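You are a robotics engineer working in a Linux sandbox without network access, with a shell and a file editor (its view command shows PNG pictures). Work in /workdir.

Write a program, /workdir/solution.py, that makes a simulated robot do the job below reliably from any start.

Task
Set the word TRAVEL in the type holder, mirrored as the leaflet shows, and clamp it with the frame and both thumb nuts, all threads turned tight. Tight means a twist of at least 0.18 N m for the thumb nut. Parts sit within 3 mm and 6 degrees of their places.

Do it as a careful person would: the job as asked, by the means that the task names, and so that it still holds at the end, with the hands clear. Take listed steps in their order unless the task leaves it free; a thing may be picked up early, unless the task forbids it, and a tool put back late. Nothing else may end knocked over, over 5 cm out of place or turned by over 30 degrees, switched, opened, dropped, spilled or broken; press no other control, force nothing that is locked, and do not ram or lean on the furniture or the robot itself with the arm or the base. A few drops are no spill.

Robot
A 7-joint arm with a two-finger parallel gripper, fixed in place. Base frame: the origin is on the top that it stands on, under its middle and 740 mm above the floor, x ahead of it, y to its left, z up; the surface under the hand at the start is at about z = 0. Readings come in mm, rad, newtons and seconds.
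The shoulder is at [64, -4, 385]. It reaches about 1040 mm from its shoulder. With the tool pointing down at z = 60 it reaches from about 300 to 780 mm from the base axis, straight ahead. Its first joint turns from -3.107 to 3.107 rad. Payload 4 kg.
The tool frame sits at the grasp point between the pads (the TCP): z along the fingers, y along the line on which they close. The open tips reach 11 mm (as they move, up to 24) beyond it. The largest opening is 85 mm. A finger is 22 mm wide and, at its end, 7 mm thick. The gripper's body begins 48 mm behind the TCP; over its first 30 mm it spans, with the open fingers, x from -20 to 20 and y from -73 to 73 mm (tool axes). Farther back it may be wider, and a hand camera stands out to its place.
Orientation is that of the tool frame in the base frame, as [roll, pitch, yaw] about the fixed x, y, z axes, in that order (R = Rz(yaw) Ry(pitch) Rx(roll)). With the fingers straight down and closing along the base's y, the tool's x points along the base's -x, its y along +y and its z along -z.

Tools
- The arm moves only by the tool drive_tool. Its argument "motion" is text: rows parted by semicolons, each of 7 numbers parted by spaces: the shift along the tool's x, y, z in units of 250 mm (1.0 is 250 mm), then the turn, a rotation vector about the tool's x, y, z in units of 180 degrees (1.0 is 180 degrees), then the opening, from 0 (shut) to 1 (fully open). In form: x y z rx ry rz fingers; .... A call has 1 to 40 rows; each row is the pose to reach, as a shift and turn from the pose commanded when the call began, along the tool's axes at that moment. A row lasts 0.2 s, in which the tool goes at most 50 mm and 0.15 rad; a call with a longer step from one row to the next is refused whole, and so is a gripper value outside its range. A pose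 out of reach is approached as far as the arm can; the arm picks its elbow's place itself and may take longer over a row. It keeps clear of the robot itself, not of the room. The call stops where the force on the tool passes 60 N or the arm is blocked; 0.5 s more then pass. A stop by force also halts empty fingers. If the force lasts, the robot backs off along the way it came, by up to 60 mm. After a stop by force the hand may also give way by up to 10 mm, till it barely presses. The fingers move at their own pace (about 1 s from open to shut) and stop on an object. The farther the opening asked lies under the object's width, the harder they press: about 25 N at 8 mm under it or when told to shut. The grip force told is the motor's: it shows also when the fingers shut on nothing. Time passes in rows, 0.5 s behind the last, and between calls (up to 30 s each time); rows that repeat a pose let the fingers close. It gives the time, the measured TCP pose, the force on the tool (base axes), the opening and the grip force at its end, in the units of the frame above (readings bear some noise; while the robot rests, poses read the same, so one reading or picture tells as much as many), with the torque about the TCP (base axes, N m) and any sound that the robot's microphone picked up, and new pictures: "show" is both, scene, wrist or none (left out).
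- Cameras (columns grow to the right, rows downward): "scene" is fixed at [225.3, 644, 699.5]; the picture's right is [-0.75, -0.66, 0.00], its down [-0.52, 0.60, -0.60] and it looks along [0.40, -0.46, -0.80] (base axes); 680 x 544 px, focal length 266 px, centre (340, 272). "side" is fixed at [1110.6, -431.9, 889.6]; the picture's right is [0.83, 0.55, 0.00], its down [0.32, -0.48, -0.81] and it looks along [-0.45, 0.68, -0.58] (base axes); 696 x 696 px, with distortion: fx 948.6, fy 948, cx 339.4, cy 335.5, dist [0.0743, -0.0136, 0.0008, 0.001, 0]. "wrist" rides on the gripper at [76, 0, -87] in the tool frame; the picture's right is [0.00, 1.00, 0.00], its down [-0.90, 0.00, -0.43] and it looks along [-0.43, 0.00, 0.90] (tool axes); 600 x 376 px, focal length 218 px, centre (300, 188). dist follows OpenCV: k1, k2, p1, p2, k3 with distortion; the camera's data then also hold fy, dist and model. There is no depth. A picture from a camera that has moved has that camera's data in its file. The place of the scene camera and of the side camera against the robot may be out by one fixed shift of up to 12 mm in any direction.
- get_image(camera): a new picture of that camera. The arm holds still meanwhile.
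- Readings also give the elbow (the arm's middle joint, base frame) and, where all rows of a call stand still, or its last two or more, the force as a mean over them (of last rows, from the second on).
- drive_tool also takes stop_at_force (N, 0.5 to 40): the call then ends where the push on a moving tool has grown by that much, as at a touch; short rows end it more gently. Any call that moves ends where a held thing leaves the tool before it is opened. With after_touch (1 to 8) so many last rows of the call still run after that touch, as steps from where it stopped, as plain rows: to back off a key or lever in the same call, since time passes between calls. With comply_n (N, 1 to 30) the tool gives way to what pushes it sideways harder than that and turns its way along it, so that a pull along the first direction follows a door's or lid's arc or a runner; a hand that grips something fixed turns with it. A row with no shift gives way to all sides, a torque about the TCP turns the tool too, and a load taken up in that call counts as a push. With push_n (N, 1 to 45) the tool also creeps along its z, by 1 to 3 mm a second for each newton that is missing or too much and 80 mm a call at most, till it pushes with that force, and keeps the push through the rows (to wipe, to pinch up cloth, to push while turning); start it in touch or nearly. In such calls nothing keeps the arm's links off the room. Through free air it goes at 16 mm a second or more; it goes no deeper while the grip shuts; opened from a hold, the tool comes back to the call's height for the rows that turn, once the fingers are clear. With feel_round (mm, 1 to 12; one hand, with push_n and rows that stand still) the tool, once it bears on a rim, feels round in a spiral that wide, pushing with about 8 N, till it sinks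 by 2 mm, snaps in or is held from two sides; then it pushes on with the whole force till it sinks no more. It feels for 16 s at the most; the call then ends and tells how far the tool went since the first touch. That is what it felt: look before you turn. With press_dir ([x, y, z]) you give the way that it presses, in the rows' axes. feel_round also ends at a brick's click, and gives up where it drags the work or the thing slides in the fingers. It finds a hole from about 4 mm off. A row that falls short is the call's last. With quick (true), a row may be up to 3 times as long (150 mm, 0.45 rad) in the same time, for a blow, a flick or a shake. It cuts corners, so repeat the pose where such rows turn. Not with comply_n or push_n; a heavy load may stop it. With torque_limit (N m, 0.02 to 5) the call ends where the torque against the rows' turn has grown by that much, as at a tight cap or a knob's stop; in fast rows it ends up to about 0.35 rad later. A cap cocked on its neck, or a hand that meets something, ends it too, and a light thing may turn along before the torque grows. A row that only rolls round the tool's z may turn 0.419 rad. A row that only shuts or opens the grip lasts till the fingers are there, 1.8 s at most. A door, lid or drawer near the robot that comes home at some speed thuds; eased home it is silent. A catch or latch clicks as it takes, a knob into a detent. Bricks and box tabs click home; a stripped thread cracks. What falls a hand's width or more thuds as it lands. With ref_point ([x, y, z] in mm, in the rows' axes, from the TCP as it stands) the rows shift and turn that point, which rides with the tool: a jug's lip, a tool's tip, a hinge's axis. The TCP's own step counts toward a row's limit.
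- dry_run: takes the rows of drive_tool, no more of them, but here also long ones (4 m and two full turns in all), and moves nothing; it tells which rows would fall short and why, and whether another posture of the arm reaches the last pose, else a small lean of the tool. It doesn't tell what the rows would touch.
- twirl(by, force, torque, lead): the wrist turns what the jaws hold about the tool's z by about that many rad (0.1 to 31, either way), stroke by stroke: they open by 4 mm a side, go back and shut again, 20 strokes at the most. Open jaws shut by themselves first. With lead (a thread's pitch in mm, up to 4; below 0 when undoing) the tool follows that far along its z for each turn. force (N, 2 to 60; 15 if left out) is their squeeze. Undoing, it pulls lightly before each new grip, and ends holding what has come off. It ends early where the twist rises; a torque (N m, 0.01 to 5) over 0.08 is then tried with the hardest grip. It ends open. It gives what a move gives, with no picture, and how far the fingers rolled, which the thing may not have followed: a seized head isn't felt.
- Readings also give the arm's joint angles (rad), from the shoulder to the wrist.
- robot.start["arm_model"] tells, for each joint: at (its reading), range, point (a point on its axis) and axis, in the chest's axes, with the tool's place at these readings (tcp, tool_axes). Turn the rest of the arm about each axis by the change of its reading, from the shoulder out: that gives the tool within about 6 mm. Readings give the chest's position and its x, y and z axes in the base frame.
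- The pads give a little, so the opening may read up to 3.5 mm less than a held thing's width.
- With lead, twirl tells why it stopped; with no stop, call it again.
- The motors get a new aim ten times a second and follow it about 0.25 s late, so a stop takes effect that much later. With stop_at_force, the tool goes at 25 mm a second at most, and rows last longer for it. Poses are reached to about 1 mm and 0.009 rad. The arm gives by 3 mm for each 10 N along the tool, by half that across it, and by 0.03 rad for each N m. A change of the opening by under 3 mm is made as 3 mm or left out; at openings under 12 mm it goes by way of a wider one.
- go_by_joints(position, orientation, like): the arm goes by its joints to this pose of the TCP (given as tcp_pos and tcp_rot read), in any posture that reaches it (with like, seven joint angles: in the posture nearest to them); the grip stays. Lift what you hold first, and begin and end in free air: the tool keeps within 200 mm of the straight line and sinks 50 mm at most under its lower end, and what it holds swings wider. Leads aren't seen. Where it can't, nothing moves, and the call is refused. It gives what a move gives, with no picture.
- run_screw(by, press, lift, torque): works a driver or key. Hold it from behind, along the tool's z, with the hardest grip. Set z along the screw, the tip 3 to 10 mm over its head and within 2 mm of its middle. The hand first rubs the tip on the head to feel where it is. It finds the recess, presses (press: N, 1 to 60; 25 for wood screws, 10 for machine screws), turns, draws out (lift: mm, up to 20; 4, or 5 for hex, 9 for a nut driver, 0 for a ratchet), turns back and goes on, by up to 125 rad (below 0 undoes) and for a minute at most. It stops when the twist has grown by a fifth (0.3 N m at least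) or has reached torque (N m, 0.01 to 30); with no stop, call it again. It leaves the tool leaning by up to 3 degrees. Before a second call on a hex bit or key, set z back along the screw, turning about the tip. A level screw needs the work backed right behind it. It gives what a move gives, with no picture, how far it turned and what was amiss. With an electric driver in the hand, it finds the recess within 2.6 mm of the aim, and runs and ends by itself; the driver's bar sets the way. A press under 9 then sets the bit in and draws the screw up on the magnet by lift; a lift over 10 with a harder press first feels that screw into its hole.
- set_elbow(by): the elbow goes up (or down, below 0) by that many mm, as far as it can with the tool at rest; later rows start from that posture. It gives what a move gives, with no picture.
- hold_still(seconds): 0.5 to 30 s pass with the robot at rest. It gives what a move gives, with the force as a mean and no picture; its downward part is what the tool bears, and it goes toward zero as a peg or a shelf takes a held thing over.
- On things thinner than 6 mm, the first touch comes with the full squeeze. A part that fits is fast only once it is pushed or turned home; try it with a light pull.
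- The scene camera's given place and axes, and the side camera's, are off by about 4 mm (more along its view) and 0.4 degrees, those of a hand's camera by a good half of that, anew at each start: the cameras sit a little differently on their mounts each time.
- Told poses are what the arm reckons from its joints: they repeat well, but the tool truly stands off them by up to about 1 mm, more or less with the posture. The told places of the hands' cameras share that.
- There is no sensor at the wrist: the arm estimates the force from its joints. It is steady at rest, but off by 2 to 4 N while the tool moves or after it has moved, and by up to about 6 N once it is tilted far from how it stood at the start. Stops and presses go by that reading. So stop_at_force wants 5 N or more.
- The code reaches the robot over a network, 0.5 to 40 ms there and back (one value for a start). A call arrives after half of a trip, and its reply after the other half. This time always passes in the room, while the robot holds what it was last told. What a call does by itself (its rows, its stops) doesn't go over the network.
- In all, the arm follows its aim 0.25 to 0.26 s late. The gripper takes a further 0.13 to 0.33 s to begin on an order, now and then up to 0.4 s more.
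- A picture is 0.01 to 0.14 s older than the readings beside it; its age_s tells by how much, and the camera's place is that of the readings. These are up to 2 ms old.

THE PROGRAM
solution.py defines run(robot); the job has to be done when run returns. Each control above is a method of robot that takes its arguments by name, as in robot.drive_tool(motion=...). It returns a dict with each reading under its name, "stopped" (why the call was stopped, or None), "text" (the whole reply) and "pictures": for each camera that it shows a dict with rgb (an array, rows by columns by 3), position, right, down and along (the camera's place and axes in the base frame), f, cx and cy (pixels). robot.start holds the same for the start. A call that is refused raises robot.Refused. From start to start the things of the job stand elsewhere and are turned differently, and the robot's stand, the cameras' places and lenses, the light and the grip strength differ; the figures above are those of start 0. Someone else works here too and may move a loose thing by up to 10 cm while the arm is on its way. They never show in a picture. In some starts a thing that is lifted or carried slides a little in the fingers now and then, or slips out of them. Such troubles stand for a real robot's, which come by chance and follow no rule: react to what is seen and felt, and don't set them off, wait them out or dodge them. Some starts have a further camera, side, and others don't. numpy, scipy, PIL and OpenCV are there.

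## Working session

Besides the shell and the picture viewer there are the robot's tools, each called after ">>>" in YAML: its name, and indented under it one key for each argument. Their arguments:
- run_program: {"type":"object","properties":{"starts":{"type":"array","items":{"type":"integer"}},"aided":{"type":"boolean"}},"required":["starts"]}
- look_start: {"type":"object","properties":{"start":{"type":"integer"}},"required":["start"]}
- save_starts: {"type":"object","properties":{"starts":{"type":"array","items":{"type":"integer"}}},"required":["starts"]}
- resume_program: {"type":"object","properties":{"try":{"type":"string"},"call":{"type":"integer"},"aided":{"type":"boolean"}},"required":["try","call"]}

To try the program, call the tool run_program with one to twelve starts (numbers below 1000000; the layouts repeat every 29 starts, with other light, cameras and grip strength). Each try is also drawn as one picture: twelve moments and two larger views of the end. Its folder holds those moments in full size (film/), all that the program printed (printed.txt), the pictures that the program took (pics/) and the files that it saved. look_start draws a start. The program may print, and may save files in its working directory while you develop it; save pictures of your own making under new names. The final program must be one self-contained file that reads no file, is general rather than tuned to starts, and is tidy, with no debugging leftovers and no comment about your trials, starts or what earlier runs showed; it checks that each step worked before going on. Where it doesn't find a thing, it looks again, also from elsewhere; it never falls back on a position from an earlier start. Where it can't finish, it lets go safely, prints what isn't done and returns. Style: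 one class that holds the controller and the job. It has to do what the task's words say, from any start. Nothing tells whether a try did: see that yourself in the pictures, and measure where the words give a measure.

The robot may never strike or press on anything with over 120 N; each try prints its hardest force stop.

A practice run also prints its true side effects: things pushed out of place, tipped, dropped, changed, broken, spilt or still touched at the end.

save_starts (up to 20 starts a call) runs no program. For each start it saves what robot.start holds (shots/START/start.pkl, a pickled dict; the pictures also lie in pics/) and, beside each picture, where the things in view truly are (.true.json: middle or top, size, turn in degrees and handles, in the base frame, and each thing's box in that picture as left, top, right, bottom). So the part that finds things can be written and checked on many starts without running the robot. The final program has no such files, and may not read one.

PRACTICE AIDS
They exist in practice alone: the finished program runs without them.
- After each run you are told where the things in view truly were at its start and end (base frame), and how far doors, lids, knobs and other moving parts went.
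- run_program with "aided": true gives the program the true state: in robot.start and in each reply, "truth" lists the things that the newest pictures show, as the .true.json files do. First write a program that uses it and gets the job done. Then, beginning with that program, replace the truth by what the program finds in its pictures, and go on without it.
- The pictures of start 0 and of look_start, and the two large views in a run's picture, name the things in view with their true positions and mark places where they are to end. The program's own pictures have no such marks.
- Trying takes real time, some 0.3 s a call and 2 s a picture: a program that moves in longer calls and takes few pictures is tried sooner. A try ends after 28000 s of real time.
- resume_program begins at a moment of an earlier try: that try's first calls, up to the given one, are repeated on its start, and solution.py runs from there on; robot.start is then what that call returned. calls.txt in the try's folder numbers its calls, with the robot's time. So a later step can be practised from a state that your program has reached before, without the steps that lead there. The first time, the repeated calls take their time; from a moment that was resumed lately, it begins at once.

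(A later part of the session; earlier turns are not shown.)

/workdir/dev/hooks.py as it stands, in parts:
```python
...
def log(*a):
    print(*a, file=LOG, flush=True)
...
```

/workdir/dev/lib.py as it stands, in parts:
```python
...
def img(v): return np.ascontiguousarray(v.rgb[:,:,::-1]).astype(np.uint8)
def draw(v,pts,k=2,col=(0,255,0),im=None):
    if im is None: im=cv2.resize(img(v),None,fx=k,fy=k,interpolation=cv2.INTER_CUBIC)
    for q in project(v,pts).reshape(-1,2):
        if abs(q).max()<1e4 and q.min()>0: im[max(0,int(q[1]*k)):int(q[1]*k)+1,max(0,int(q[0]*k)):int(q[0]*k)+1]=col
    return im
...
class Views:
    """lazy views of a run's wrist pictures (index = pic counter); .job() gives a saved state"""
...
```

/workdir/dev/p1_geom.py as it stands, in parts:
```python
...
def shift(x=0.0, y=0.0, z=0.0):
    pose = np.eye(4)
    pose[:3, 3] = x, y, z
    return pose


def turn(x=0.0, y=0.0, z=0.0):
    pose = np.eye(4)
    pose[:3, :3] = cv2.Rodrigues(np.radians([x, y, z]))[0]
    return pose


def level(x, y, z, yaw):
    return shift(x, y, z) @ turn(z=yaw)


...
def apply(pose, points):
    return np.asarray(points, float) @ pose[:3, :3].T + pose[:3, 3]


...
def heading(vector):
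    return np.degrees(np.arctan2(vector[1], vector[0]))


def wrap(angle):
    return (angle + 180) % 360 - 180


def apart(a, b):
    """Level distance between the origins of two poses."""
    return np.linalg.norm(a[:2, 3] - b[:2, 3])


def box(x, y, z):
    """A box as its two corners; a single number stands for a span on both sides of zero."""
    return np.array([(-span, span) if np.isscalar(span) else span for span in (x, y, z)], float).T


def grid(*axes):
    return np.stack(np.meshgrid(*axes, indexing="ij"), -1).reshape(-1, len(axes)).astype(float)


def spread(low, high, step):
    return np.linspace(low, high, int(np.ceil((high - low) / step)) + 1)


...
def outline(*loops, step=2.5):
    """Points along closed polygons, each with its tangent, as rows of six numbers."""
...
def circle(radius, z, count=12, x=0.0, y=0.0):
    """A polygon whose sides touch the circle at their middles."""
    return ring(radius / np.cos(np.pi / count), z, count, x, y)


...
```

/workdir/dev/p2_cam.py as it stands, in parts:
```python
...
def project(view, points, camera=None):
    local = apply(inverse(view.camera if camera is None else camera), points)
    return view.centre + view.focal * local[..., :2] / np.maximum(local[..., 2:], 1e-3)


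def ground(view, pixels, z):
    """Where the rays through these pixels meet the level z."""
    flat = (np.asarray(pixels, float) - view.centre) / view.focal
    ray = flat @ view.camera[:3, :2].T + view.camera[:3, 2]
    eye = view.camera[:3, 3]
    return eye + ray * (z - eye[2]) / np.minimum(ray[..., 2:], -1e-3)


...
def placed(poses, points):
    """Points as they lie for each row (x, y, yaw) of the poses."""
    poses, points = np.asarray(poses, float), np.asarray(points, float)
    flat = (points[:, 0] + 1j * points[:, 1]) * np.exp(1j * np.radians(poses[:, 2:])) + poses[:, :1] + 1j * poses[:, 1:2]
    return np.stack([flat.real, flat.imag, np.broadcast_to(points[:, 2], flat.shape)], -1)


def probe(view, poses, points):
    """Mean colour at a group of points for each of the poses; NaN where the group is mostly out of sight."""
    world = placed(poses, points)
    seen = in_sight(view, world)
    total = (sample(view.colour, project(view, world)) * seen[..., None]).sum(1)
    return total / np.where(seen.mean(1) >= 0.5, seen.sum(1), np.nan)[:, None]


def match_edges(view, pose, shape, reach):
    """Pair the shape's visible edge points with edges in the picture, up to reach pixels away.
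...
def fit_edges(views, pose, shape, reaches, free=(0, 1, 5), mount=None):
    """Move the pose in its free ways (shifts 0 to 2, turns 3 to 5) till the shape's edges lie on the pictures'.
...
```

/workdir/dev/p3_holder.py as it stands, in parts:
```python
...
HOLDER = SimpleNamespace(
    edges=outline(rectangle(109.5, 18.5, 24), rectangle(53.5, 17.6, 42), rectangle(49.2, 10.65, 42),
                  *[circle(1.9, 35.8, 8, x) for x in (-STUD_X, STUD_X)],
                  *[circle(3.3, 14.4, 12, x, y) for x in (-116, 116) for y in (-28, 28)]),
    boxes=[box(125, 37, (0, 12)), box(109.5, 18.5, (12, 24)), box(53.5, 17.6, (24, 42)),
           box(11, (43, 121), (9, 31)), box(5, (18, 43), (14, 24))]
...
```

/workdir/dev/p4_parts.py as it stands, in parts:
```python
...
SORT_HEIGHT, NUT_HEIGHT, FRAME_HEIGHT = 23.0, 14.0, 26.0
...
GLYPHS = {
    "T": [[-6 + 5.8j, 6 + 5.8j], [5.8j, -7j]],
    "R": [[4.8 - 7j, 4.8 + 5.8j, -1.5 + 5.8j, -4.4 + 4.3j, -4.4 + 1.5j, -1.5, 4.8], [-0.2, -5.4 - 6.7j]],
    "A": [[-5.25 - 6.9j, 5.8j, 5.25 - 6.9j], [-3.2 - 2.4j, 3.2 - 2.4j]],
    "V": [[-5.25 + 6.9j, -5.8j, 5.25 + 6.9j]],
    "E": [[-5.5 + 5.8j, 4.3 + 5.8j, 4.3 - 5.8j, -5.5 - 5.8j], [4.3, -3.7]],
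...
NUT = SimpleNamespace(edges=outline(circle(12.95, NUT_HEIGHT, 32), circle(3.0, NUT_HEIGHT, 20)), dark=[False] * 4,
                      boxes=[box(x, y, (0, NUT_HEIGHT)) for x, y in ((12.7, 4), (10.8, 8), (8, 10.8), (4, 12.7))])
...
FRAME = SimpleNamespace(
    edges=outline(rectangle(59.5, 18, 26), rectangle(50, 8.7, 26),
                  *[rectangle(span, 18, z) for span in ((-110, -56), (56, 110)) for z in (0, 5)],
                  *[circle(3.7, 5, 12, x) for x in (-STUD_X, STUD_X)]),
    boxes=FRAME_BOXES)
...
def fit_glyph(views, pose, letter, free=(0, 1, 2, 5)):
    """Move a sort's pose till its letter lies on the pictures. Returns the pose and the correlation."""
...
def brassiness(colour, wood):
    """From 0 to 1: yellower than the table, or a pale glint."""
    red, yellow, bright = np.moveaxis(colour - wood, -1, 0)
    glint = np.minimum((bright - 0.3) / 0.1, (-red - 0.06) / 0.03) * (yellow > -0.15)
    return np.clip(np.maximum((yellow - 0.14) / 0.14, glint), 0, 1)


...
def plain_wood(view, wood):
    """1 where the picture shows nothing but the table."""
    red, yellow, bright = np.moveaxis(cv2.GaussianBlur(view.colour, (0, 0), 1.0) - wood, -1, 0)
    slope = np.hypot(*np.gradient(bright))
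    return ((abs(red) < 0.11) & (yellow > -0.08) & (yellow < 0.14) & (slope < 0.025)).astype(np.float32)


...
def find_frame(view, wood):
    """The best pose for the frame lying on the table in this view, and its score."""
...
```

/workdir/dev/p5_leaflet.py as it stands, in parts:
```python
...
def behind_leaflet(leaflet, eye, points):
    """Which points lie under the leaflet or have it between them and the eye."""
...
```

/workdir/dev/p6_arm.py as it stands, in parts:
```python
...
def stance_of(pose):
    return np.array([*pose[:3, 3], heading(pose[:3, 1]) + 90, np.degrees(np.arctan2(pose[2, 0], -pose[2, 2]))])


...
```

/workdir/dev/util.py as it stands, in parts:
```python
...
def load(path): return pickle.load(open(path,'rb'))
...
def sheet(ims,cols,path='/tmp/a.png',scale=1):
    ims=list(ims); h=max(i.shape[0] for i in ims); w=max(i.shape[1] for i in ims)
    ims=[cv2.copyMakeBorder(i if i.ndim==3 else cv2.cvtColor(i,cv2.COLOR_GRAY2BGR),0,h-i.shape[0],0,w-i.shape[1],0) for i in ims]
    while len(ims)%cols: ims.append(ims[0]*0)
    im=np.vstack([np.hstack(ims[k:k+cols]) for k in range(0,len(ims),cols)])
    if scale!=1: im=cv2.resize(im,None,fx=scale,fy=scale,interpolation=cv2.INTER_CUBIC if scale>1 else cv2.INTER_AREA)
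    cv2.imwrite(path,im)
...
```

```bash
cd /workdir; ls runs | tr '\n' ' '; ls runs/026_start80 | head -30; cat dev/layouts.py; nproc; grep -h -A1 "^calibrate" runs/02[3-6]*/log.txt | grep mount | cut -c1-120
```

```text
003_start17 004_start1 005_start1 006_start1 007_start1 008_start1 009_start1 010_start0 010_start17 010_start28 011_start11 011_start2 011_start21 011_start23 011_start4 011_start43 011_start5 011_start7 011_start8 012_start0 013_start0 014_start0 015_start0 016_start0 017_start1 017_start17 017_start5 018_start0 019_start1 019_start17 019_start43 019_start5 020_start20 020_start5 021_start19 021_start23 021_start28 021_start46 021_start5 021_start6 022_start19 023_start19 024_start15 024_start19 024_start21 024_start28 024_start5 024_start6 025_start58 025_start60 025_start61 025_start62 025_start65 025_start66 025_start67 025_start68 025_start69 025_start70 026_start71 026_start74 026_start76 026_start78 026_start80 026_start82 026_start83 026_start84 026_start85 calls.txt
film
film.png
held.pkl
log.txt
pics
printed.txt
solution.py
state_0.pkl
state_19.pkl
state_357.pkl
state_392.pkl
state_421.pkl
state_429.pkl
state_451.pkl
state_512.pkl
state_533.pkl
state_561.pkl
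state_621.pkl
state_688.pkl
state_755.pkl
state_820.pkl
import json,glob,numpy as np,cv2,pickle
def things(s):
    T={}
    for f in glob.glob(f'/workdir/shots/{s}/pics/*.true.json'):
        d=json.load(open(f)); d=d['things'] if isinstance(d,dict) else d
        for x in d: T[(x['name'],tuple(np.round(np.array(x['centre'][:2])/3)))]=x
    return list(T.values())
CANDS=[((455,500),90),((455,400),90),((450,-455),0)]+[(c,45) for c in [(569.2,-73.6),(604.5,-38.2),(639.9,-2.9),(533.8,-108.9),(675.2,32.5),(392.4,527.5)]]
def holder(T):
    best=None
    for H,hy in CANDS:
        H=np.array(H,float); a=np.radians(hy); u=np.array([np.cos(a),np.sin(a)]); v=np.array([-u[1],u[0]]); c=0
        for t in T:
            p=np.array(t['centre'][:2])
            if t['name']=='type board': c+=10*np.linalg.norm(H-215*u-25*v-p)
            if t['name']=='leaflet': c+=min(400,np.linalg.norm(H-40*u+255*v-p))+5*min(40,abs(t['yaw']-hy))
            if t['name']=='clamp frame': c+=np.linalg.norm(H+50*u-120*v-p)+5*abs((t['yaw']-hy+90)%180-90)
        if best is None or c<best[0]: best=(c,H,hy,u,v)
    return best[1:]
STARTS=[s for s in range(29) if s!=14]+[43]
if __name__=='__main__':
    import sys; sys.path.insert(0,'dev')
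    from util import sheet
    ims=[]
    for s in STARTS:
        T=things(s); H,hy,u,v=holder(T); k=.36
        im=np.full((330,400,3),235,np.uint8)
        def px(p):
            d=np.asarray(p,float)[...,:2]-H; return np.stack([250+k*d@u,150-k*d@v],-1).round().astype(np.int32)
        def box(c,sz,yaw,col,th=1):
            a=np.radians(yaw); e=np.array([np.cos(a),np.sin(a)]); f=np.array([-e[1],e[0]])
            P=np.array([np.array(c[:2])+i*e*sz[0]/2+j*f*sz[1]/2 for i,j in((-1,-1),(1,-1),(1,1),(-1,1))])
            cv2.polylines(im,[px(P)],True,col,th) if th>0 else cv2.fillPoly(im,[px(P)],col)
        box(H,(250,74),hy,(90,90,90)); box(H+80*v,(22,80),hy,(0,0,200),-1)
        cv2.circle(im,tuple(px([60,0]).tolist()),int(50*k),(0,0,0),2); cv2.circle(im,tuple(px([60,0]).tolist()),int(720*k),(255,170,170),1);cv2.circle(im,tuple(px([60,0]).tolist()),int(250*k),(255,170,170),1)
        for t in T:
            n=t['name']
            if 'sort' in n: box(t['centre'],t['size'],t['yaw'],(0,140,200),-1); cv2.putText(im,n[7].upper()+('*' if t['tilt'] else ''),tuple((px(t['centre'])+[3,-3]).tolist()),0,.35,(0,0,0))
            elif 'nut' in n: cv2.circle(im,tuple(px(t['centre']).tolist()),5,(0,160,0),-1)
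            elif 'frame' in n: box(t['centre'],t['size'],t['yaw'],(0,0,0),-1)
            elif n in('type board','leaflet'): box(t['centre'],t['size'],t['yaw'],(200,0,0))
            else: box(t['centre'],t['size'],t['yaw'],(180,100,180))
        cv2.putText(im,str(s),(5,20),0,.6,(0,0,0),2); cv2.rectangle(im,(0,0),(399,329),(0,0,0)); ims.append(im)
    sheet(ims,5)
2
-> None [568.3 -74.3   0. ] 45.02 mount [-0.89 -0.48 -2.    0.12  0.06 -0.01] wood [0.18 0.23 4.99]
-> None [603.7 -38.7   0. ] 45.10 mount [ 0.5   2.08  3.84  0.36  0.05 -0.01] wood [0.16 0.25 4.95]
-> None [568.8 -73.5   0. ] 45.06 mount [-0.57 -0.95 -3.72  0.44  0.17  0.12] wood [0.22 0.31 4.72]
-> None [ 448.4 -454.6    0. ] -0.11 mount [ 1.08  2.32  4.32  0.47 -0.2   0.25] wood [0.17 0.24 4.94]
-> None [392.9 526.6   0. ] 44.91 mount [-0.41 -3.38 -1.12  0.1  -0.35  0.18] wood [0.13 0.27 4.97]
-> None [639.5  -4.    0. ] 45.01 mount [ 1.22 -0.    0.08  0.2   0.    0.13] wood [0.3  0.4  4.77]
-> None [455.1 499.7   0. ] 89.91 mount [-2.01  1.79  3.58  0.5   0.17  0.19] wood [0.22 0.34 4.91]
-> None [605.  -39.4   0. ] 44.99 mount [-0.1   2.74  1.77  0.28 -0.11 -0.14] wood [0.17 0.25 4.83]
-> None [455.6 499.4   0. ] 89.99 mount [-1.17  0.5   0.4   0.03 -0.01 -0.07] wood [0.15 0.26 5.05]
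-> None [569.3 -75.4   0. ] 44.87 mount [ 3.07 -1.74  2.62  0.26 -0.21  0.25] wood [0.18 0.32 5.05]
-> None [455.1 399.4   0. ] 89.96 mount [-0.66  2.62  4.53  0.7   0.19  0.35] wood [0.19 0.32 4.88]
-> None [675.2  32.    0. ] 44.68 mount [ 1.23  2.71 -0.24  0.52  0.19  0.11] wood [0.12 0.24 5.16]
-> None [455.  400.2   0. ] 89.96 mount [-0.15  3.64 -4.22  0.19 -0.12 -0.1 ] wood [0.19 0.27 5.11]
-> None [455.6 399.4   0. ] 90.07 mount [2.13 0.59 3.14 0.47 0.04 0.17] wood [0.16 0.28 5.09]
-> None [455.2 498.9   0. ] 89.85 mount [-2.29  0.27 -0.58  0.19 -0.18  0.17] wood [0.24 0.32 4.74]
-> None [639.7  -4.    0. ] 45.02 mount [-0.13  0.38 -0.88  0.02 -0.13 -0.04] wood [0.18 0.23 5.02]
-> None [454.6 500.6   0. ] 90.03 mount [ 0.92  2.6  -4.51  0.15  0.03  0.35] wood [0.15 0.23 5.  ]
-> None [ 532.9 -109.1    0. ] 44.91 mount [ 0.74  0.75 -3.87  0.06 -0.02  0.13] wood [0.15 0.23 4.95]
-> None [568.4 -73.9   0. ] 44.97 mount [-2.36  0.86  1.91  0.23 -0.17 -0.03] wood [0.2  0.32 4.88]
-> None [454.9 499.7   0. ] 89.94 mount [-1.3   0.08  4.15  0.43  0.06  0.13] wood [0.14 0.23 4.61]
-> None [639.8  -3.2   0. ] 45.06 mount [-2.51  2.68  1.05  0.5   0.22  0.06] wood [0.2  0.29 4.81]
-> None [454.6 499.3   0. ] 89.92 mount [-0.69  0.11 -0.7  -0.32 -0.11  0.15] wood [0.19 0.25 4.88]
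-> None [603.7 -37.5   0. ] 45.16 mount [-1.18 -0.84  0.39 -0.12 -0.05  0.35] wood [0.14 0.23 5.07]
-> None [605.3 -38.3   0. ] 45.00 mount [-1.16  1.7  -4.49  0.3  -0.15 -0.09] wood [0.17 0.28 5.1 ]
-> None [638.9  -3.2   0. ] 45.03 mount [-1.1   2.04 -1.94  0.41 -0.27  0.25] wood [0.24 0.31 4.72]
```

```bash
cd /workdir; cat > /tmp/v.py <<'E'
exec(open('/workdir/dev/lib.py').read())
V=Views('026_start80'); J=V.st; H=J.holder
ims=[]
for i in range(4,9):
    v=V[i]; k=3
    im=draw(v,apply(H,HOLDER.edges[:,:3]),k)
    q=project(v,apply(H,HOLDER.edges[:,:3]))*k
    pts,pix,nor,sh=match_edges(v,H,HOLDER,2)
    r=((project(v,apply(H,pts))-pix)*nor).sum(1)
    print(i,len(pts),sh,np.mean(abs(r)<0.7),np.median(abs(r)))
    x0,y0=np.clip(q.min(0)-20,0,None).astype(int); 
    c=im[y0:y0+600,x0:x0+900]; c=cv2.copyMakeBorder(c,0,600-c.shape[0],0,900-c.shape[1],cv2.BORDER_CONSTANT); ims.append(c)
sheet(ims,2)
E
python /tmp/v.py
```

```text
4 289 0.996551724137931 0.8996539792387543 0.27951520122133405
5 418 0.990521327014218 0.7631578947368421 0.37362293898424254
6 419 0.9835680751173709 0.8329355608591885 0.4040926396764482
7 204 0.9951219512195122 0.696078431372549 0.35762708633577134
8 413 0.971764705882353 0.837772397094431 0.3226525783490848
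```

View /tmp/a.png

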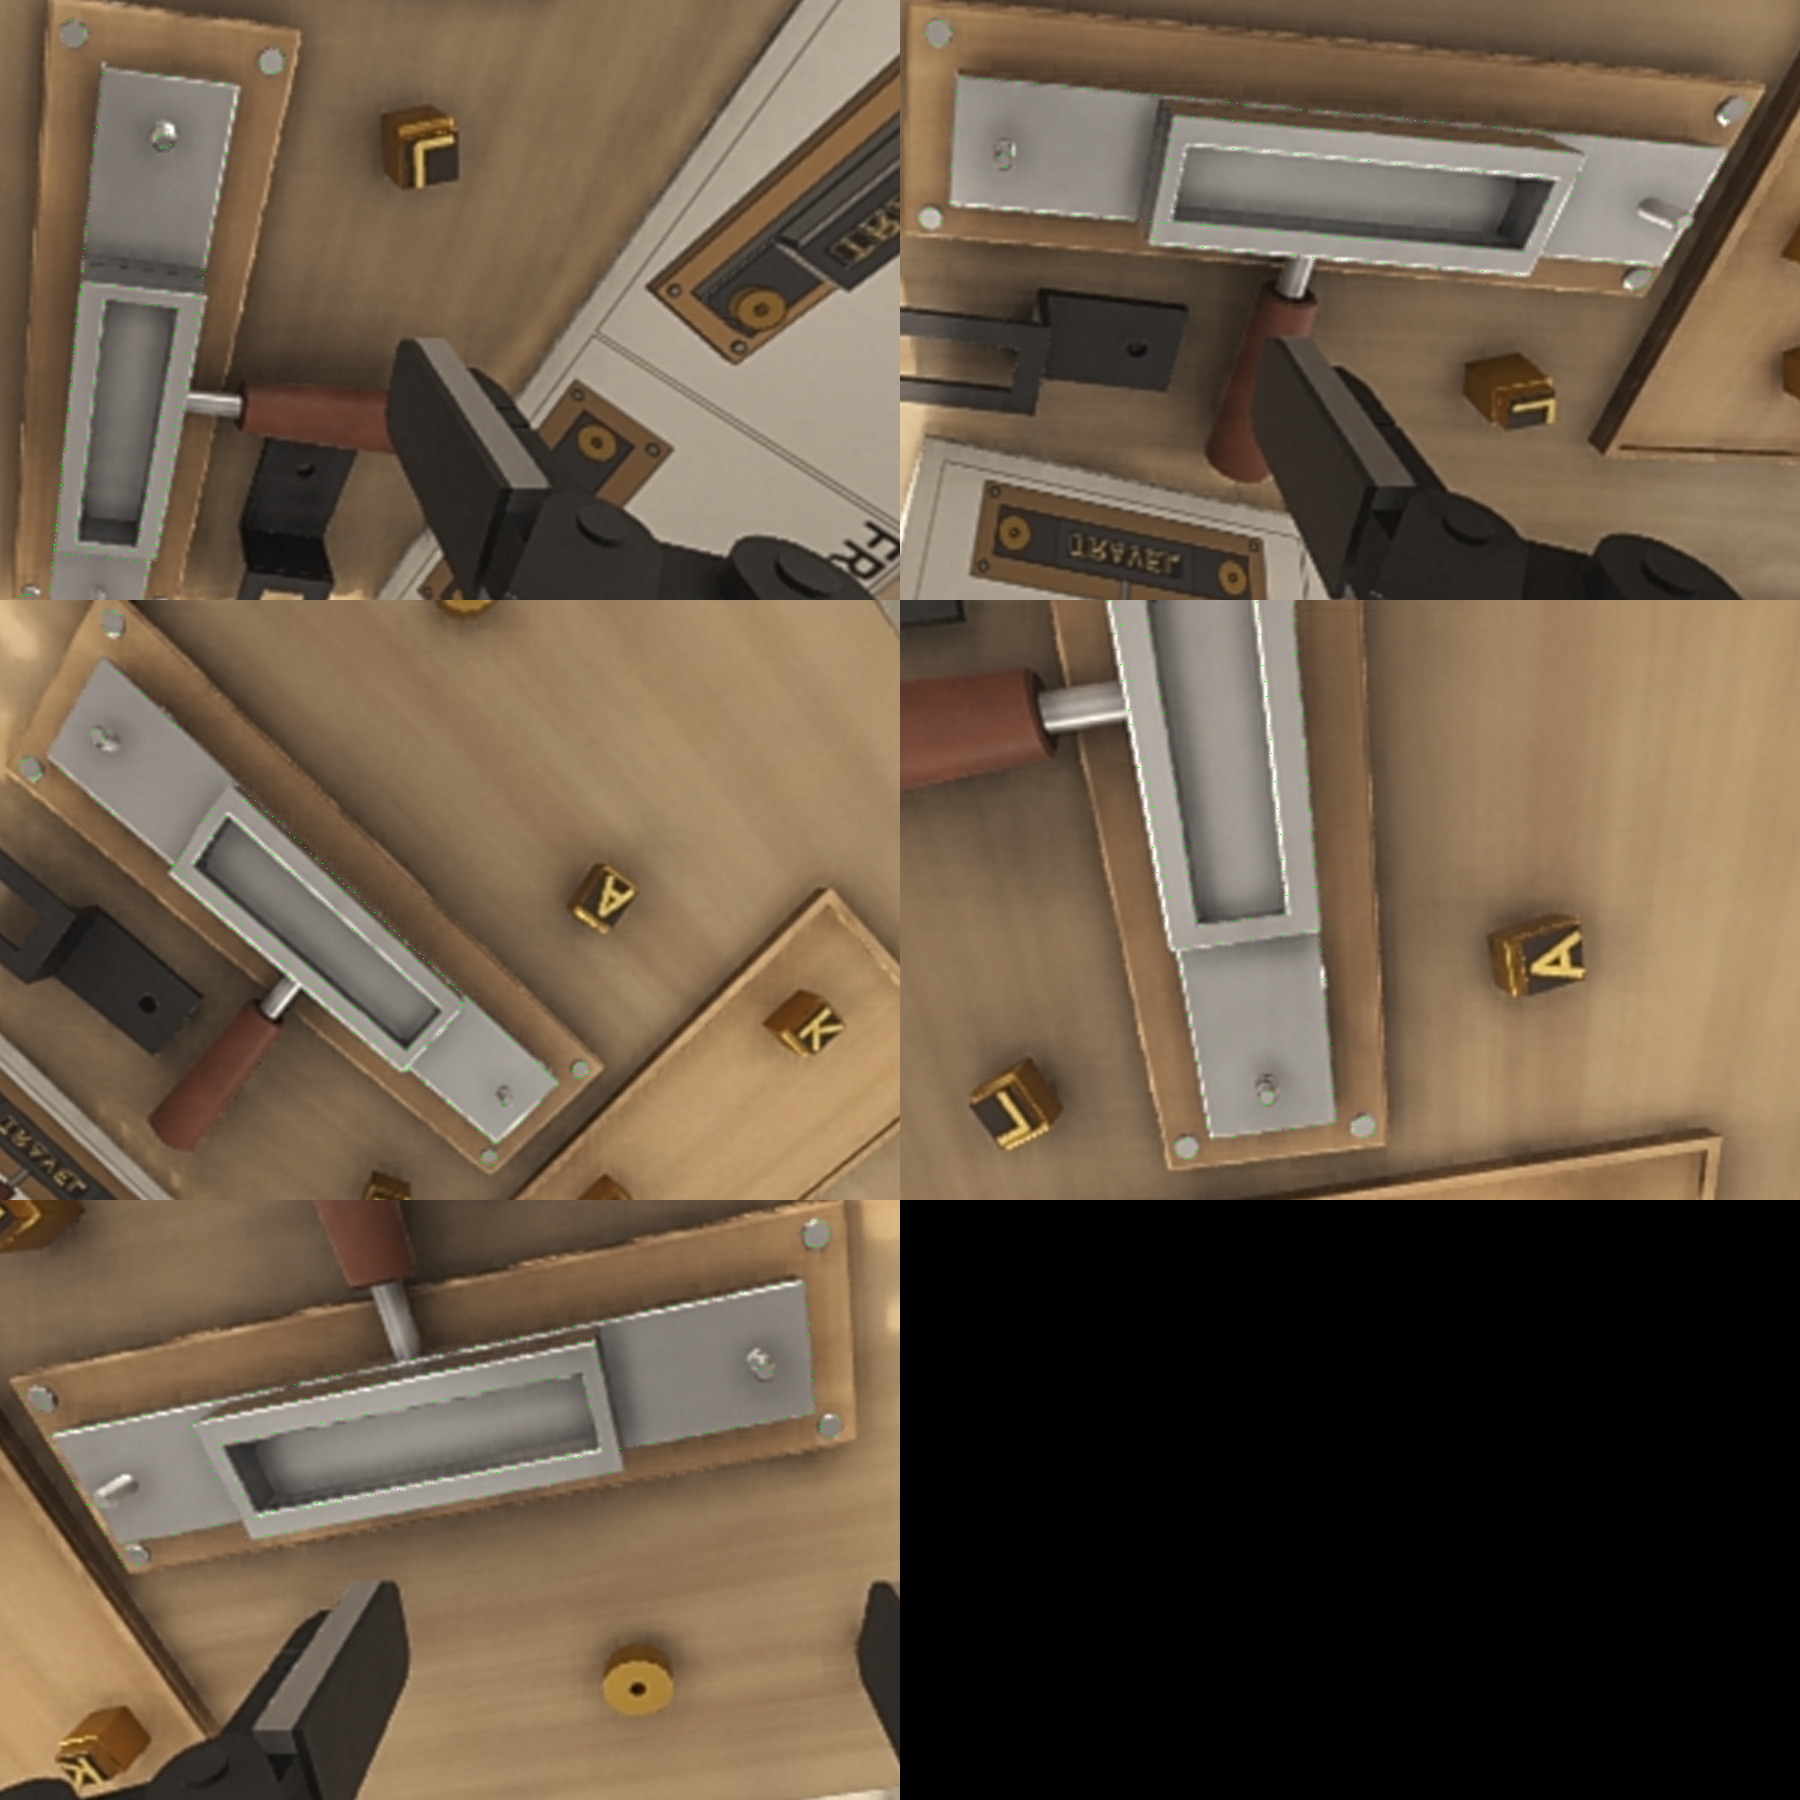

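```bash
cd /workdir; cat > dev/zstat.py <<'E'
exec(open('/workdir/dev/lib.py').read())
import re
from multiprocessing import Pool
def one(run):
    out=[]
    try: V=Views(run)
    except Exception as e: return out
    J=V.st; H=J.holder; L=open(V.run+'/log.txt').read().split('\n')
    if not L[0].startswith('locate_holder'): return out
    for i,l in enumerate(L):
        m=re.match(r' *examine \[\[.*pic=(\d+)',l)
        if not m: continue
        n=re.match(r' *-> \[<(\w+) \[(.*?)\] ([-\d.]+)>',L[i+1])
        if not n or n[1] not in list(GLYPHS)+['nut']: continue
        k=int(m[1]); p=np.array(eval(n[2]),float); vs=[V[k+1],V[k+2]]
        pose=H@level(*p,float(n[3]))
        true=6. if -271<p[0]<-159 and -150<p[1]<100 else 0.
        if p[2]>15: continue
        if n[1]=='nut': q,_,sc=fit_edges(vs,pose,NUT,(6,3,2,2),(0,1,2))
        else: q,sc=fit_glyph(vs,pose,n[1])
        dy=wrap(stance_of(vs[0].tool)-stance_of(vs[1].tool))[3:]
        out.append((run,k,n[1],true,q[2,3]-true,sc,*dy,np.linalg.norm((vs[0].camera-vs[1].camera)[:2,3]),vs[0].camera[2,3]))
    return out
if __name__=='__main__':
    runs=[r for r in sorted(os.listdir('runs')) if r[:3] in('021','024','025','026')]
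    with Pool(2) as P: R=sum(P.map(one,runs),[])
    pickle.dump(R,open('/tmp/z.pkl','wb'))
    for kind in ('nut','sort'):
        e=np.array([r[4:] for r in R if (r[2]=='nut')==(kind=='nut')])
        print(kind,len(e),e[:,0].mean(),e[:,0].std(),np.percentile(e[:,0],[0,1,5,50,95,99,100]))
        s=abs(e[:,2])<1; print(' same yaw',s.sum(),e[s,0].std(),'other',(~s).sum(),e[~s,0].std())
    for r in R:
        if abs(r[4])>2: print(r[:4],np.round(r[4:],2))
E
OMP_NUM_THREADS=1 timeout 560 python dev/zstat.py
```

```text
nut 148 -0.20894649983909536 1.1209935203632408 [-5.41 -3.86 -2.94 -0.01  1.04  1.46  2.33]
 same yaw 124 1.087004874778736 other 24 1.2534798243572756
sort 379 0.04571467456492464 0.9484277854145962 [-3.15 -1.9  -1.13 -0.01  1.22  3.77  6.63]
 same yaw 316 0.926078027703508 other 63 1.0408961317521828
('021_start19', 42, 'A', 0.0) [  2.03   0.95  -0.03   0.01  56.74 155.39]
('021_start28', 41, 'E', 0.0) [  3.29   0.9   -0.04  -0.15  53.7  154.92]
('024_start15', 35, 'R', 0.0) [  6.63   0.96  14.67  -0.35  57.72 159.29]
('024_start21', 33, 'A', 0.0) [  5.47   0.95  -0.1    0.08  58.06 160.95]
('024_start21', 91, 'A', 0.0) [  5.85   0.94  -0.03   0.16  59.97 160.55]
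('024_start21', 120, 'A', 0.0) [  5.87   0.97  -0.12  -0.08  56.92 160.55]
('024_start28', 19, 'nut', 0.0) [ -3.17   0.7   -0.02  -0.1   55.24 154.7 ]
('024_start28', 23, 'L', 0.0) [ -2.07   0.91  -0.01   0.1   55.1  154.09]
('024_start28', 37, 'E', 0.0) [ -2.1    0.91  -0.02   0.1   55.   154.9 ]
('026_start71', 86, 'nut', 0.0) [ -5.41   0.79  -0.04   0.03  58.71 203.05]
('026_start71', 90, 'nut', 0.0) [ -3.88   0.73 -14.79 -10.02  57.27 162.79]
('026_start71', 94, 'nut', 0.0) [ -2.51   0.72 -14.77 -10.16  57.31 163.19]
('026_start71', 98, 'nut', 0.0) [ -3.61   0.84   0.03   0.11  56.68 163.49]
('026_start71', 103, 'nut', 0.0) [ -3.83   0.82   0.03   0.08  58.08 163.59]
('026_start71', 109, 'nut', 0.0) [ -3.2    0.81   0.03   0.09  57.49 164.09]
('026_start71', 115, 'nut', 0.0) [ -3.49   0.79   0.01   0.03  57.91 163.69]
('026_start71', 121, 'nut', 0.0) [ -3.74   0.78  -0.01   0.07  58.12 163.09]
('026_start74', 50, 'T', 0.0) [ -3.15   0.91  -0.07   0.    58.84 161.12]
('026_start78', 95, 'nut', 0.0) [  2.33   1.    59.73   0.02  56.62 154.78]
```

```bash
cd /workdir; cat > dev/nutflip.py <<'E'
exec(open('/workdir/dev/lib.py').read())
import re
from multiprocessing import Pool
BOX=[box(x, y, (4, NUT_HEIGHT)) for x, y in ((12.7, 4), (10.8, 8), (8, 10.8), (4, 12.7))]+[box(x,y,(0,4)) for x,y in ((7.4,4),(4,7.4))]
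A=SimpleNamespace(edges=outline(circle(12.95,4,32),circle(3.2,0,20)),boxes=BOX)
B=SimpleNamespace(edges=outline(circle(12.95,4,32),circle(3.2,0,20),circle(8,0,16)),boxes=BOX)
C=SimpleNamespace(edges=np.vstack([NUT.edges,B.edges]),boxes=BOX)
def one(a):
    run,k=a; V=Views(run); J=V.st; H=J.holder; L=open(V.run+'/log.txt').read().split('\n')
    for i,l in enumerate(L):
        if re.match(r' *examine \[\[.*pic=%d$'%k,l): break
    n=re.match(r' *-> \[<(\w+) \[(.*?)\] ([-\d.]+)>',L[i+1]); p=apply(H,np.array(eval(n[2]),float)); vs=[V[k+1],V[k+2]]
    out=[]
    for shape,st in ((NUT,shift(*p[:2],0)),)+tuple((S,shift(*p[:2],14)@turn(x=180)) for S in (A,B,C)):
        q,_,sh=fit_edges(vs,st,shape,(10,6,3,2,2),(0,1,2)); out+=[sh,q[2,3]-st[2,3]]
    return run,k,np.array(out)
if __name__=='__main__':
    R=[r[:2] for r in pickle.load(open('/tmp/z.pkl','rb')) if r[2]=='nut']
    with Pool(2) as P: O=P.map(one,R)
    fl=lambda r,k: r=='026_start71' and k>=86
    for r,k,o in O:
        if fl(r,k): print('flip',k,o)
    U=np.array([o for r,k,o in O if not fl(r,k)])
    print(np.percentile(U,[0,2,50,98,100],axis=0))
    for j in (2,4,6): print(j,np.sort(U[:,0]-U[:,j])[:8])
E
OMP_NUM_THREADS=1 timeout 560 python dev/nutflip.py
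```

```text
flip 86 [ 0.79 -5.42  1.   -1.41  0.97 -1.46  0.9  -1.7 ]
flip 90 [ 0.72 -3.88  0.94  0.02  0.96  0.05  0.91 -0.03]
flip 94 [ 0.73 -2.51  0.95  1.53  0.96  1.47  0.88  1.35]
flip 98 [ 0.84 -3.61  1.   -0.45  0.93 -0.33  0.84 -0.24]
flip 103 [ 0.82 -3.84  0.96 -0.27  0.93 -0.32  0.77 -0.25]
flip 109 [ 0.81 -3.22  1.    0.18  0.97  0.23  0.84  0.29]
flip 115 [ 0.8  -3.49  0.99 -0.07  0.97 -0.08  0.86 -0.06]
flip 121 [ 0.78 -3.73  0.94 -0.25  0.93 -0.41  0.77 -0.32]
[[ 0.7  -3.17  0.44 -1.26  0.34 -1.25  0.33 -1.45]
 [ 0.79 -1.61  0.53  0.61  0.4   0.5   0.38  1.44]
 [ 0.98  0.05  0.76  3.81  0.58  3.81  0.52  3.9 ]
 [ 1.    1.3   0.86  5.07  0.66  5.07  0.6   5.17]
 [ 1.    2.32  0.87  5.97  0.66  5.97  0.62  5.99]]
2 [0.08 0.11 0.12 0.12 0.13 0.13 0.13 0.13]
4 [0.22 0.29 0.3  0.31 0.32 0.32 0.32 0.32]
6 [0.3  0.31 0.32 0.34 0.35 0.36 0.36 0.36]
```

```bash
cd /workdir; cat > dev/framedata.py <<'E'
exec(open('/workdir/dev/lib.py').read())
import re
D=[]
for run in sorted(os.listdir('runs')):
    if run[:3] not in ('019','021','024','025','026'): continue
    try: V=Views(run)
    except Exception: continue
    txt=open(V.run+'/log.txt').read(); L=txt.split('\n')
    if not L[0].startswith('locate_holder'): continue
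    H=V.st.holder
    truth=None
    for i,l in enumerate(L):
        if 'examine_frame' in l:
            n=re.match(r' *-> \[<frame \[(.*?)\] ([-\d.]+)>',L[i+1])
            if n: truth=H@level(*eval(n[1]),float(n[2])); first=i; break
    if run=='026_start80': truth=level(684,143,0,43); first=len(L)
    if truth is None: continue
    for i,l in enumerate(L[:first]):
        m=re.match(r' *survey \[.*pic=(\d+)',l)
        if m:
            k=int(m[1]); nxt=next(int(x[1]) for x in (re.search(r'pic=(\d+)',y) for y in L[i+1:]+['pic=9999']) if x)
            D.append((run,list(range(k+1,min(nxt,k+7)+1)),truth))
pickle.dump(D,open('dev/framedata.pkl','wb')); print(len(D),len({d[0] for d in D}))
E
python dev/framedata.py
```

```text
50 29
```

```bash
cd /workdir; cat > dev/frametest.py <<'E'
exec(open('/workdir/dev/lib.py').read())
from multiprocessing import Pool
W=np.array([1,2,1.])
def scores2(view,poses):
    dark = [probe(view, poses, grid(xs, ys, [z]))@W for xs, ys, z in (
        ([-104, -80], [-11, 11], 5), ([80, 104], [-11, 11], 5), ([-35, 0, 35], [-13.5], 26), ([-35, 0, 35], [13.5], 26))]
    light = [probe(view, poses, grid(xs, ys, [5]))@W for xs, ys in (
        ([-100, 100], [-28]), ([-100, 100], [28]), ([-120], [-8, 8]), ([120], [-8, 8]))]
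    return np.nan_to_num(np.sort(light, 0)[:2].mean(0)+0*np.max(light,0) - np.max(dark, 0))
def find2(view,wood,leaflet):
    tone=(view.colour-wood)@W
    spots = ground(view, np.argwhere((tone<-0.65) & view.free)[:, ::-1] + 0.5, 26)
    spots=spots[~behind_leaflet(leaflet,view.camera[:3,3],spots)][:,:2]
    spots = np.unique(np.rint(spots[np.linalg.norm(spots - view.camera[:2, 3], axis=1) < 400] / 7) * 7, axis=0)[:2500]
    if not len(spots): return None,0.
    yaws = np.arange(0, 360, 4.0)
    back = placed(grid([0], [0], yaws), [(0, 13.5, 0)])[:, 0, :2]
    poses = np.column_stack([(spots[:, None] + back).reshape(-1, 2), np.tile(yaws, len(spots))])
    poses = poses[scores2(view, poses).argmax()] + grid(spread(-10, 10, 2), spread(-10, 10, 2), spread(-4, 4, 1))
    scores = scores2(view, poses)
    x, y, yaw = poses[scores >= scores.max() - 0.08].mean(0)
    return level(x, y, 0, yaw), scores.max()
def good(p,t): return p is not None and apart(p,t)<12 and abs(wrap(2*(heading(p[:3,0])-heading(t[:3,0]))))<12
def one(d):
    run,idx,t=d; V=Views(run); J=V.st; vs=[V[i] for i in idx]; out=[]
    for f in (lambda v:find_frame(v,J.wood), lambda v:find2(v,J.wood,J.leaflet)):
        c=[f(v) for v in vs]
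        out+=[max([s for p,s in c if good(p,t)],default=0),max([s for p,s in c if not good(p,t)],default=0)]
    e=[]
    for v,(p,s) in zip(vs,c):
        if s>0.2:
            q,_,sh=fit_edges([v],p,FRAME,(6,3,2)); e.append((good(q,t),sh))
    out+=[max([s for g,s in e if g],default=0),max([s for g,s in e if not g],default=0)]
    return run,idx[0],np.array(out)
if __name__=='__main__':
    D=pickle.load(open('dev/framedata.pkl','rb'))
    with Pool(2) as P:
        for r in P.imap(one,D): print(*r,flush=True)
E
OMP_NUM_THREADS=1 timeout 570 python dev/frametest.py
```

```text
021_start19 10 [0.98 0.41 1.64 0.56 0.89 0.2 ]
021_start23 9 [1.06 0.22 1.5  0.46 0.82 0.51]
021_start28 9 [0.95 0.38 1.58 0.46 0.96 0.39]
021_start46 9 [1.13 0.32 1.79 0.56 0.94 0.38]
024_start15 10 [1.12 0.24 1.77 0.29 0.93 0.21]
024_start19 10 [0.98 0.45 1.63 0.46 0.9  0.25]
024_start19 51 [0.83 0.26 1.41 0.25 0.92 0.09]
024_start21 11 [1.03 0.39 1.68 0.46 0.85 0.17]
024_start21 44 [1.02 0.37 1.7  0.49 0.84 0.4 ]
024_start21 73 [1.02 0.29 1.68 0.48 0.9  0.42]
024_start21 104 [1.02 0.42 1.68 0.59 0.84 0.18]
024_start28 9 [0.95 0.39 1.58 0.46 0.96 0.43]
024_start5 9 [1.   0.36 1.63 0.43 0.93 0.29]
024_start6 9 [0.82 0.48 1.53 0.51 0.92 0.23]
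024_start6 49 [1.09 0.51 1.84 0.54 0.9  0.29]
025_start58 9 [1.   0.4  1.71 0.53 0.94 0.27]
025_start60 9 [1.19 0.36 1.86 0.44 0.88 0.22]
025_start61 9 [1.14 0.29 1.79 0.58 0.95 0.28]
025_start62 9 [1.01 0.55 1.58 0.78 0.95 0.4 ]
025_start62 50 [1.21 0.61 1.78 0.78 0.96 0.39]
025_start65 10 [1.01 0.41 1.45 0.54 0.73 0.46]
025_start66 9 [1.24 0.35 1.83 0.48 0.83 0.21]
025_start67 9 [1.01 0.41 1.65 0.55 0.96 0.34]
025_start68 10 [1.   0.49 1.68 0.57 0.88 0.42]
025_start69 9 [1.27 0.45 1.84 0.47 0.85 0.46]
025_start70 9 [1.17 0.39 1.79 0.59 0.95 0.19]
025_start70 44 [1.19 0.62 1.81 0.48 0.94 0.45]
026_start71 9 [0.86 0.41 1.49 0.73 0.95 0.27]
026_start74 11 [0.84 0.33 1.48 0.27 0.94 0.23]
026_start74 44 [1.04 0.39 1.69 0.58 0.97 0.22]
026_start76 10 [0.93 0.32 1.58 0.37 0.95 0.24]
026_start78 9 [1.02 0.35 1.71 0.44 0.89 0.36]
026_start80 9 [0.   0.4  0.99 0.46 0.9  0.21]
026_start80 238 [0.   0.65 0.99 0.52 0.91 0.24]
026_start80 247 [0.47 0.48 1.1  0.58 0.95 0.22]
026_start80 254 [0.   0.51 1.05 0.44 0.95 0.2 ]
026_start80 265 [0.49 0.55 1.01 0.57 0.92 0.33]
026_start80 274 [0.48 0.51 1.12 0.57 0.94 0.33]
026_start80 283 [0.   0.53 1.06 0.4  0.94 0.24]
026_start80 294 [0.48 0.56 1.   0.51 0.92 0.23]
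026_start80 303 [0.   0.58 1.08 0.57 0.94 0.33]
026_start80 312 [0.   0.51 1.08 0.47 0.95 0.22]
026_start80 323 [0.49 0.54 0.98 0.46 0.91 0.26]
026_start80 332 [0.47 0.5  1.1  0.56 0.95 0.23]
026_start80 339 [0.   0.53 1.05 0.4  0.92 0.19]
026_start82 9 [1.06 0.31 1.7  0.54 0.97 0.26]
026_start83 9 [1.17 0.37 1.66 0.56 0.95 0.59]
026_start83 62 [1.08 0.31 1.66 0.35 0.94 0.45]
026_start84 10 [1.04 0.67 1.61 0.92 0.97 0.37]
026_start85 9 [1.17 0.32 1.75 0.47 0.88 0.18]
```

>>> save_starts:
  starts: [86,87,88,89,90,91,92,93,94,95,96,97,98,99,100,102,103,104,105,106]

```text
shots/86: start.pkl, pics/000_scene.true.json, pics/000_wrist.true.json, pics/000_side.true.json
shots/87: start.pkl, pics/000_scene.true.json, pics/000_wrist.true.json, pics/000_side.true.json
shots/88: start.pkl, pics/000_scene.true.json, pics/000_wrist.true.json, pics/000_side.true.json
shots/89: start.pkl, pics/000_scene.true.json, pics/000_wrist.true.json, pics/000_side.true.json
shots/90: start.pkl, pics/000_scene.true.json, pics/000_wrist.true.json, pics/000_side.true.json
shots/91: start.pkl, pics/000_scene.true.json, pics/000_wrist.true.json, pics/000_side.true.json
shots/92: start.pkl, pics/000_scene.true.json, pics/000_wrist.true.json, pics/000_side.true.json
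shots/93: start.pkl, pics/000_scene.true.json, pics/000_wrist.true.json, pics/000_side.true.json
shots/94: start.pkl, pics/000_scene.true.json, pics/000_wrist.true.json, pics/000_side.true.json
shots/95: start.pkl, pics/000_scene.true.json, pics/000_wrist.true.json, pics/000_side.true.json
shots/96: start.pkl, pics/000_scene.true.json, pics/000_wrist.true.json, pics/000_side.true.json
shots/97: start.pkl, pics/000_scene.true.json, pics/000_wrist.true.json, pics/000_side.true.json
shots/98: start.pkl, pics/000_scene.true.json, pics/000_wrist.true.json, pics/000_side.true.json
shots/99: start.pkl, pics/000_scene.true.json, pics/000_wrist.true.json, pics/000_side.true.json
shots/100: start.pkl, pics/000_scene.true.json, pics/000_wrist.true.json, pics/000_side.true.json
shots/102: start.pkl, pics/000_scene.true.json, pics/000_wrist.true.json, pics/000_side.true.json
shots/103: start.pkl, pics/000_scene.true.json, pics/000_wrist.true.json, pics/000_side.true.json
shots/104: start.pkl, pics/000_scene.true.json, pics/000_wrist.true.json, pics/000_side.true.json
start 105: the simulator could not run this start; take another
shots/106: start.pkl, pics/000_scene.true.json, pics/000_wrist.true.json, pics/000_side.true.json
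```

>>> save_starts:
  starts: [107,108,109,110,111,112,113,114,115,116,117,118,119,120,121,122,123,124,125,126]

```text
shots/107: start.pkl, pics/000_scene.true.json, pics/000_wrist.true.json, pics/000_side.true.json
shots/108: start.pkl, pics/000_scene.true.json, pics/000_wrist.true.json, pics/000_side.true.json
shots/109: start.pkl, pics/000_scene.true.json, pics/000_wrist.true.json, pics/000_side.true.json
shots/110: start.pkl, pics/000_scene.true.json, pics/000_wrist.true.json, pics/000_side.true.json
shots/111: start.pkl, pics/000_scene.true.json, pics/000_wrist.true.json, pics/000_side.true.json
shots/112: start.pkl, pics/000_scene.true.json, pics/000_wrist.true.json, pics/000_side.true.json
shots/113: start.pkl, pics/000_scene.true.json, pics/000_wrist.true.json, pics/000_side.true.json
shots/114: start.pkl, pics/000_scene.true.json, pics/000_wrist.true.json, pics/000_side.true.json
shots/115: start.pkl, pics/000_scene.true.json, pics/000_wrist.true.json, pics/000_side.true.json
shots/116: start.pkl, pics/000_scene.true.json, pics/000_wrist.true.json, pics/000_side.true.json
shots/117: start.pkl, pics/000_scene.true.json, pics/000_wrist.true.json, pics/000_side.true.json
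shots/118: start.pkl, pics/000_scene.true.json, pics/000_wrist.true.json, pics/000_side.true.json
shots/119: start.pkl, pics/000_scene.true.json, pics/000_wrist.true.json, pics/000_side.true.json
shots/120: start.pkl, pics/000_scene.true.json, pics/000_wrist.true.json, pics/000_side.true.json
shots/121: start.pkl, pics/000_scene.true.json, pics/000_wrist.true.json, pics/000_side.true.json
shots/122: start.pkl, pics/000_scene.true.json, pics/000_wrist.true.json, pics/000_side.true.json
shots/123: start.pkl, pics/000_scene.true.json, pics/000_wrist.true.json, pics/000_side.true.json
shots/124: start.pkl, pics/000_scene.true.json, pics/000_wrist.true.json, pics/000_side.true.json
shots/125: start.pkl, pics/000_scene.true.json, pics/000_wrist.true.json, pics/000_side.true.json
shots/126: start.pkl, pics/000_scene.true.json, pics/000_wrist.true.json, pics/000_side.true.json
```

```bash
cd /workdir; cat > /tmp/v.py <<'E'
exec(open('/workdir/dev/lib.py').read())
V=Views('026_start80'); J=V.st
ims=[]
for i in (9,10,18):
    v=V[i]; ims+=[img(v),cv2.cvtColor((255*brassiness(v.colour,J.wood)).astype(np.uint8),cv2.COLOR_GRAY2BGR),cv2.cvtColor((255*plain_wood(v,J.wood)).astype(np.uint8),cv2.COLOR_GRAY2BGR)]
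sheet(ims,3)
v=V[18]; print((v.colour[100,100]-J.wood),(v.colour[100,450]-J.wood),v.rgb[100,100],v.rgb[100,450])
E
python /tmp/v.py
```

```text
[-0.1  -0.08  0.59] [-0.07 -0.01  0.56] [238. 217. 175.] [238. 209. 158.]
```

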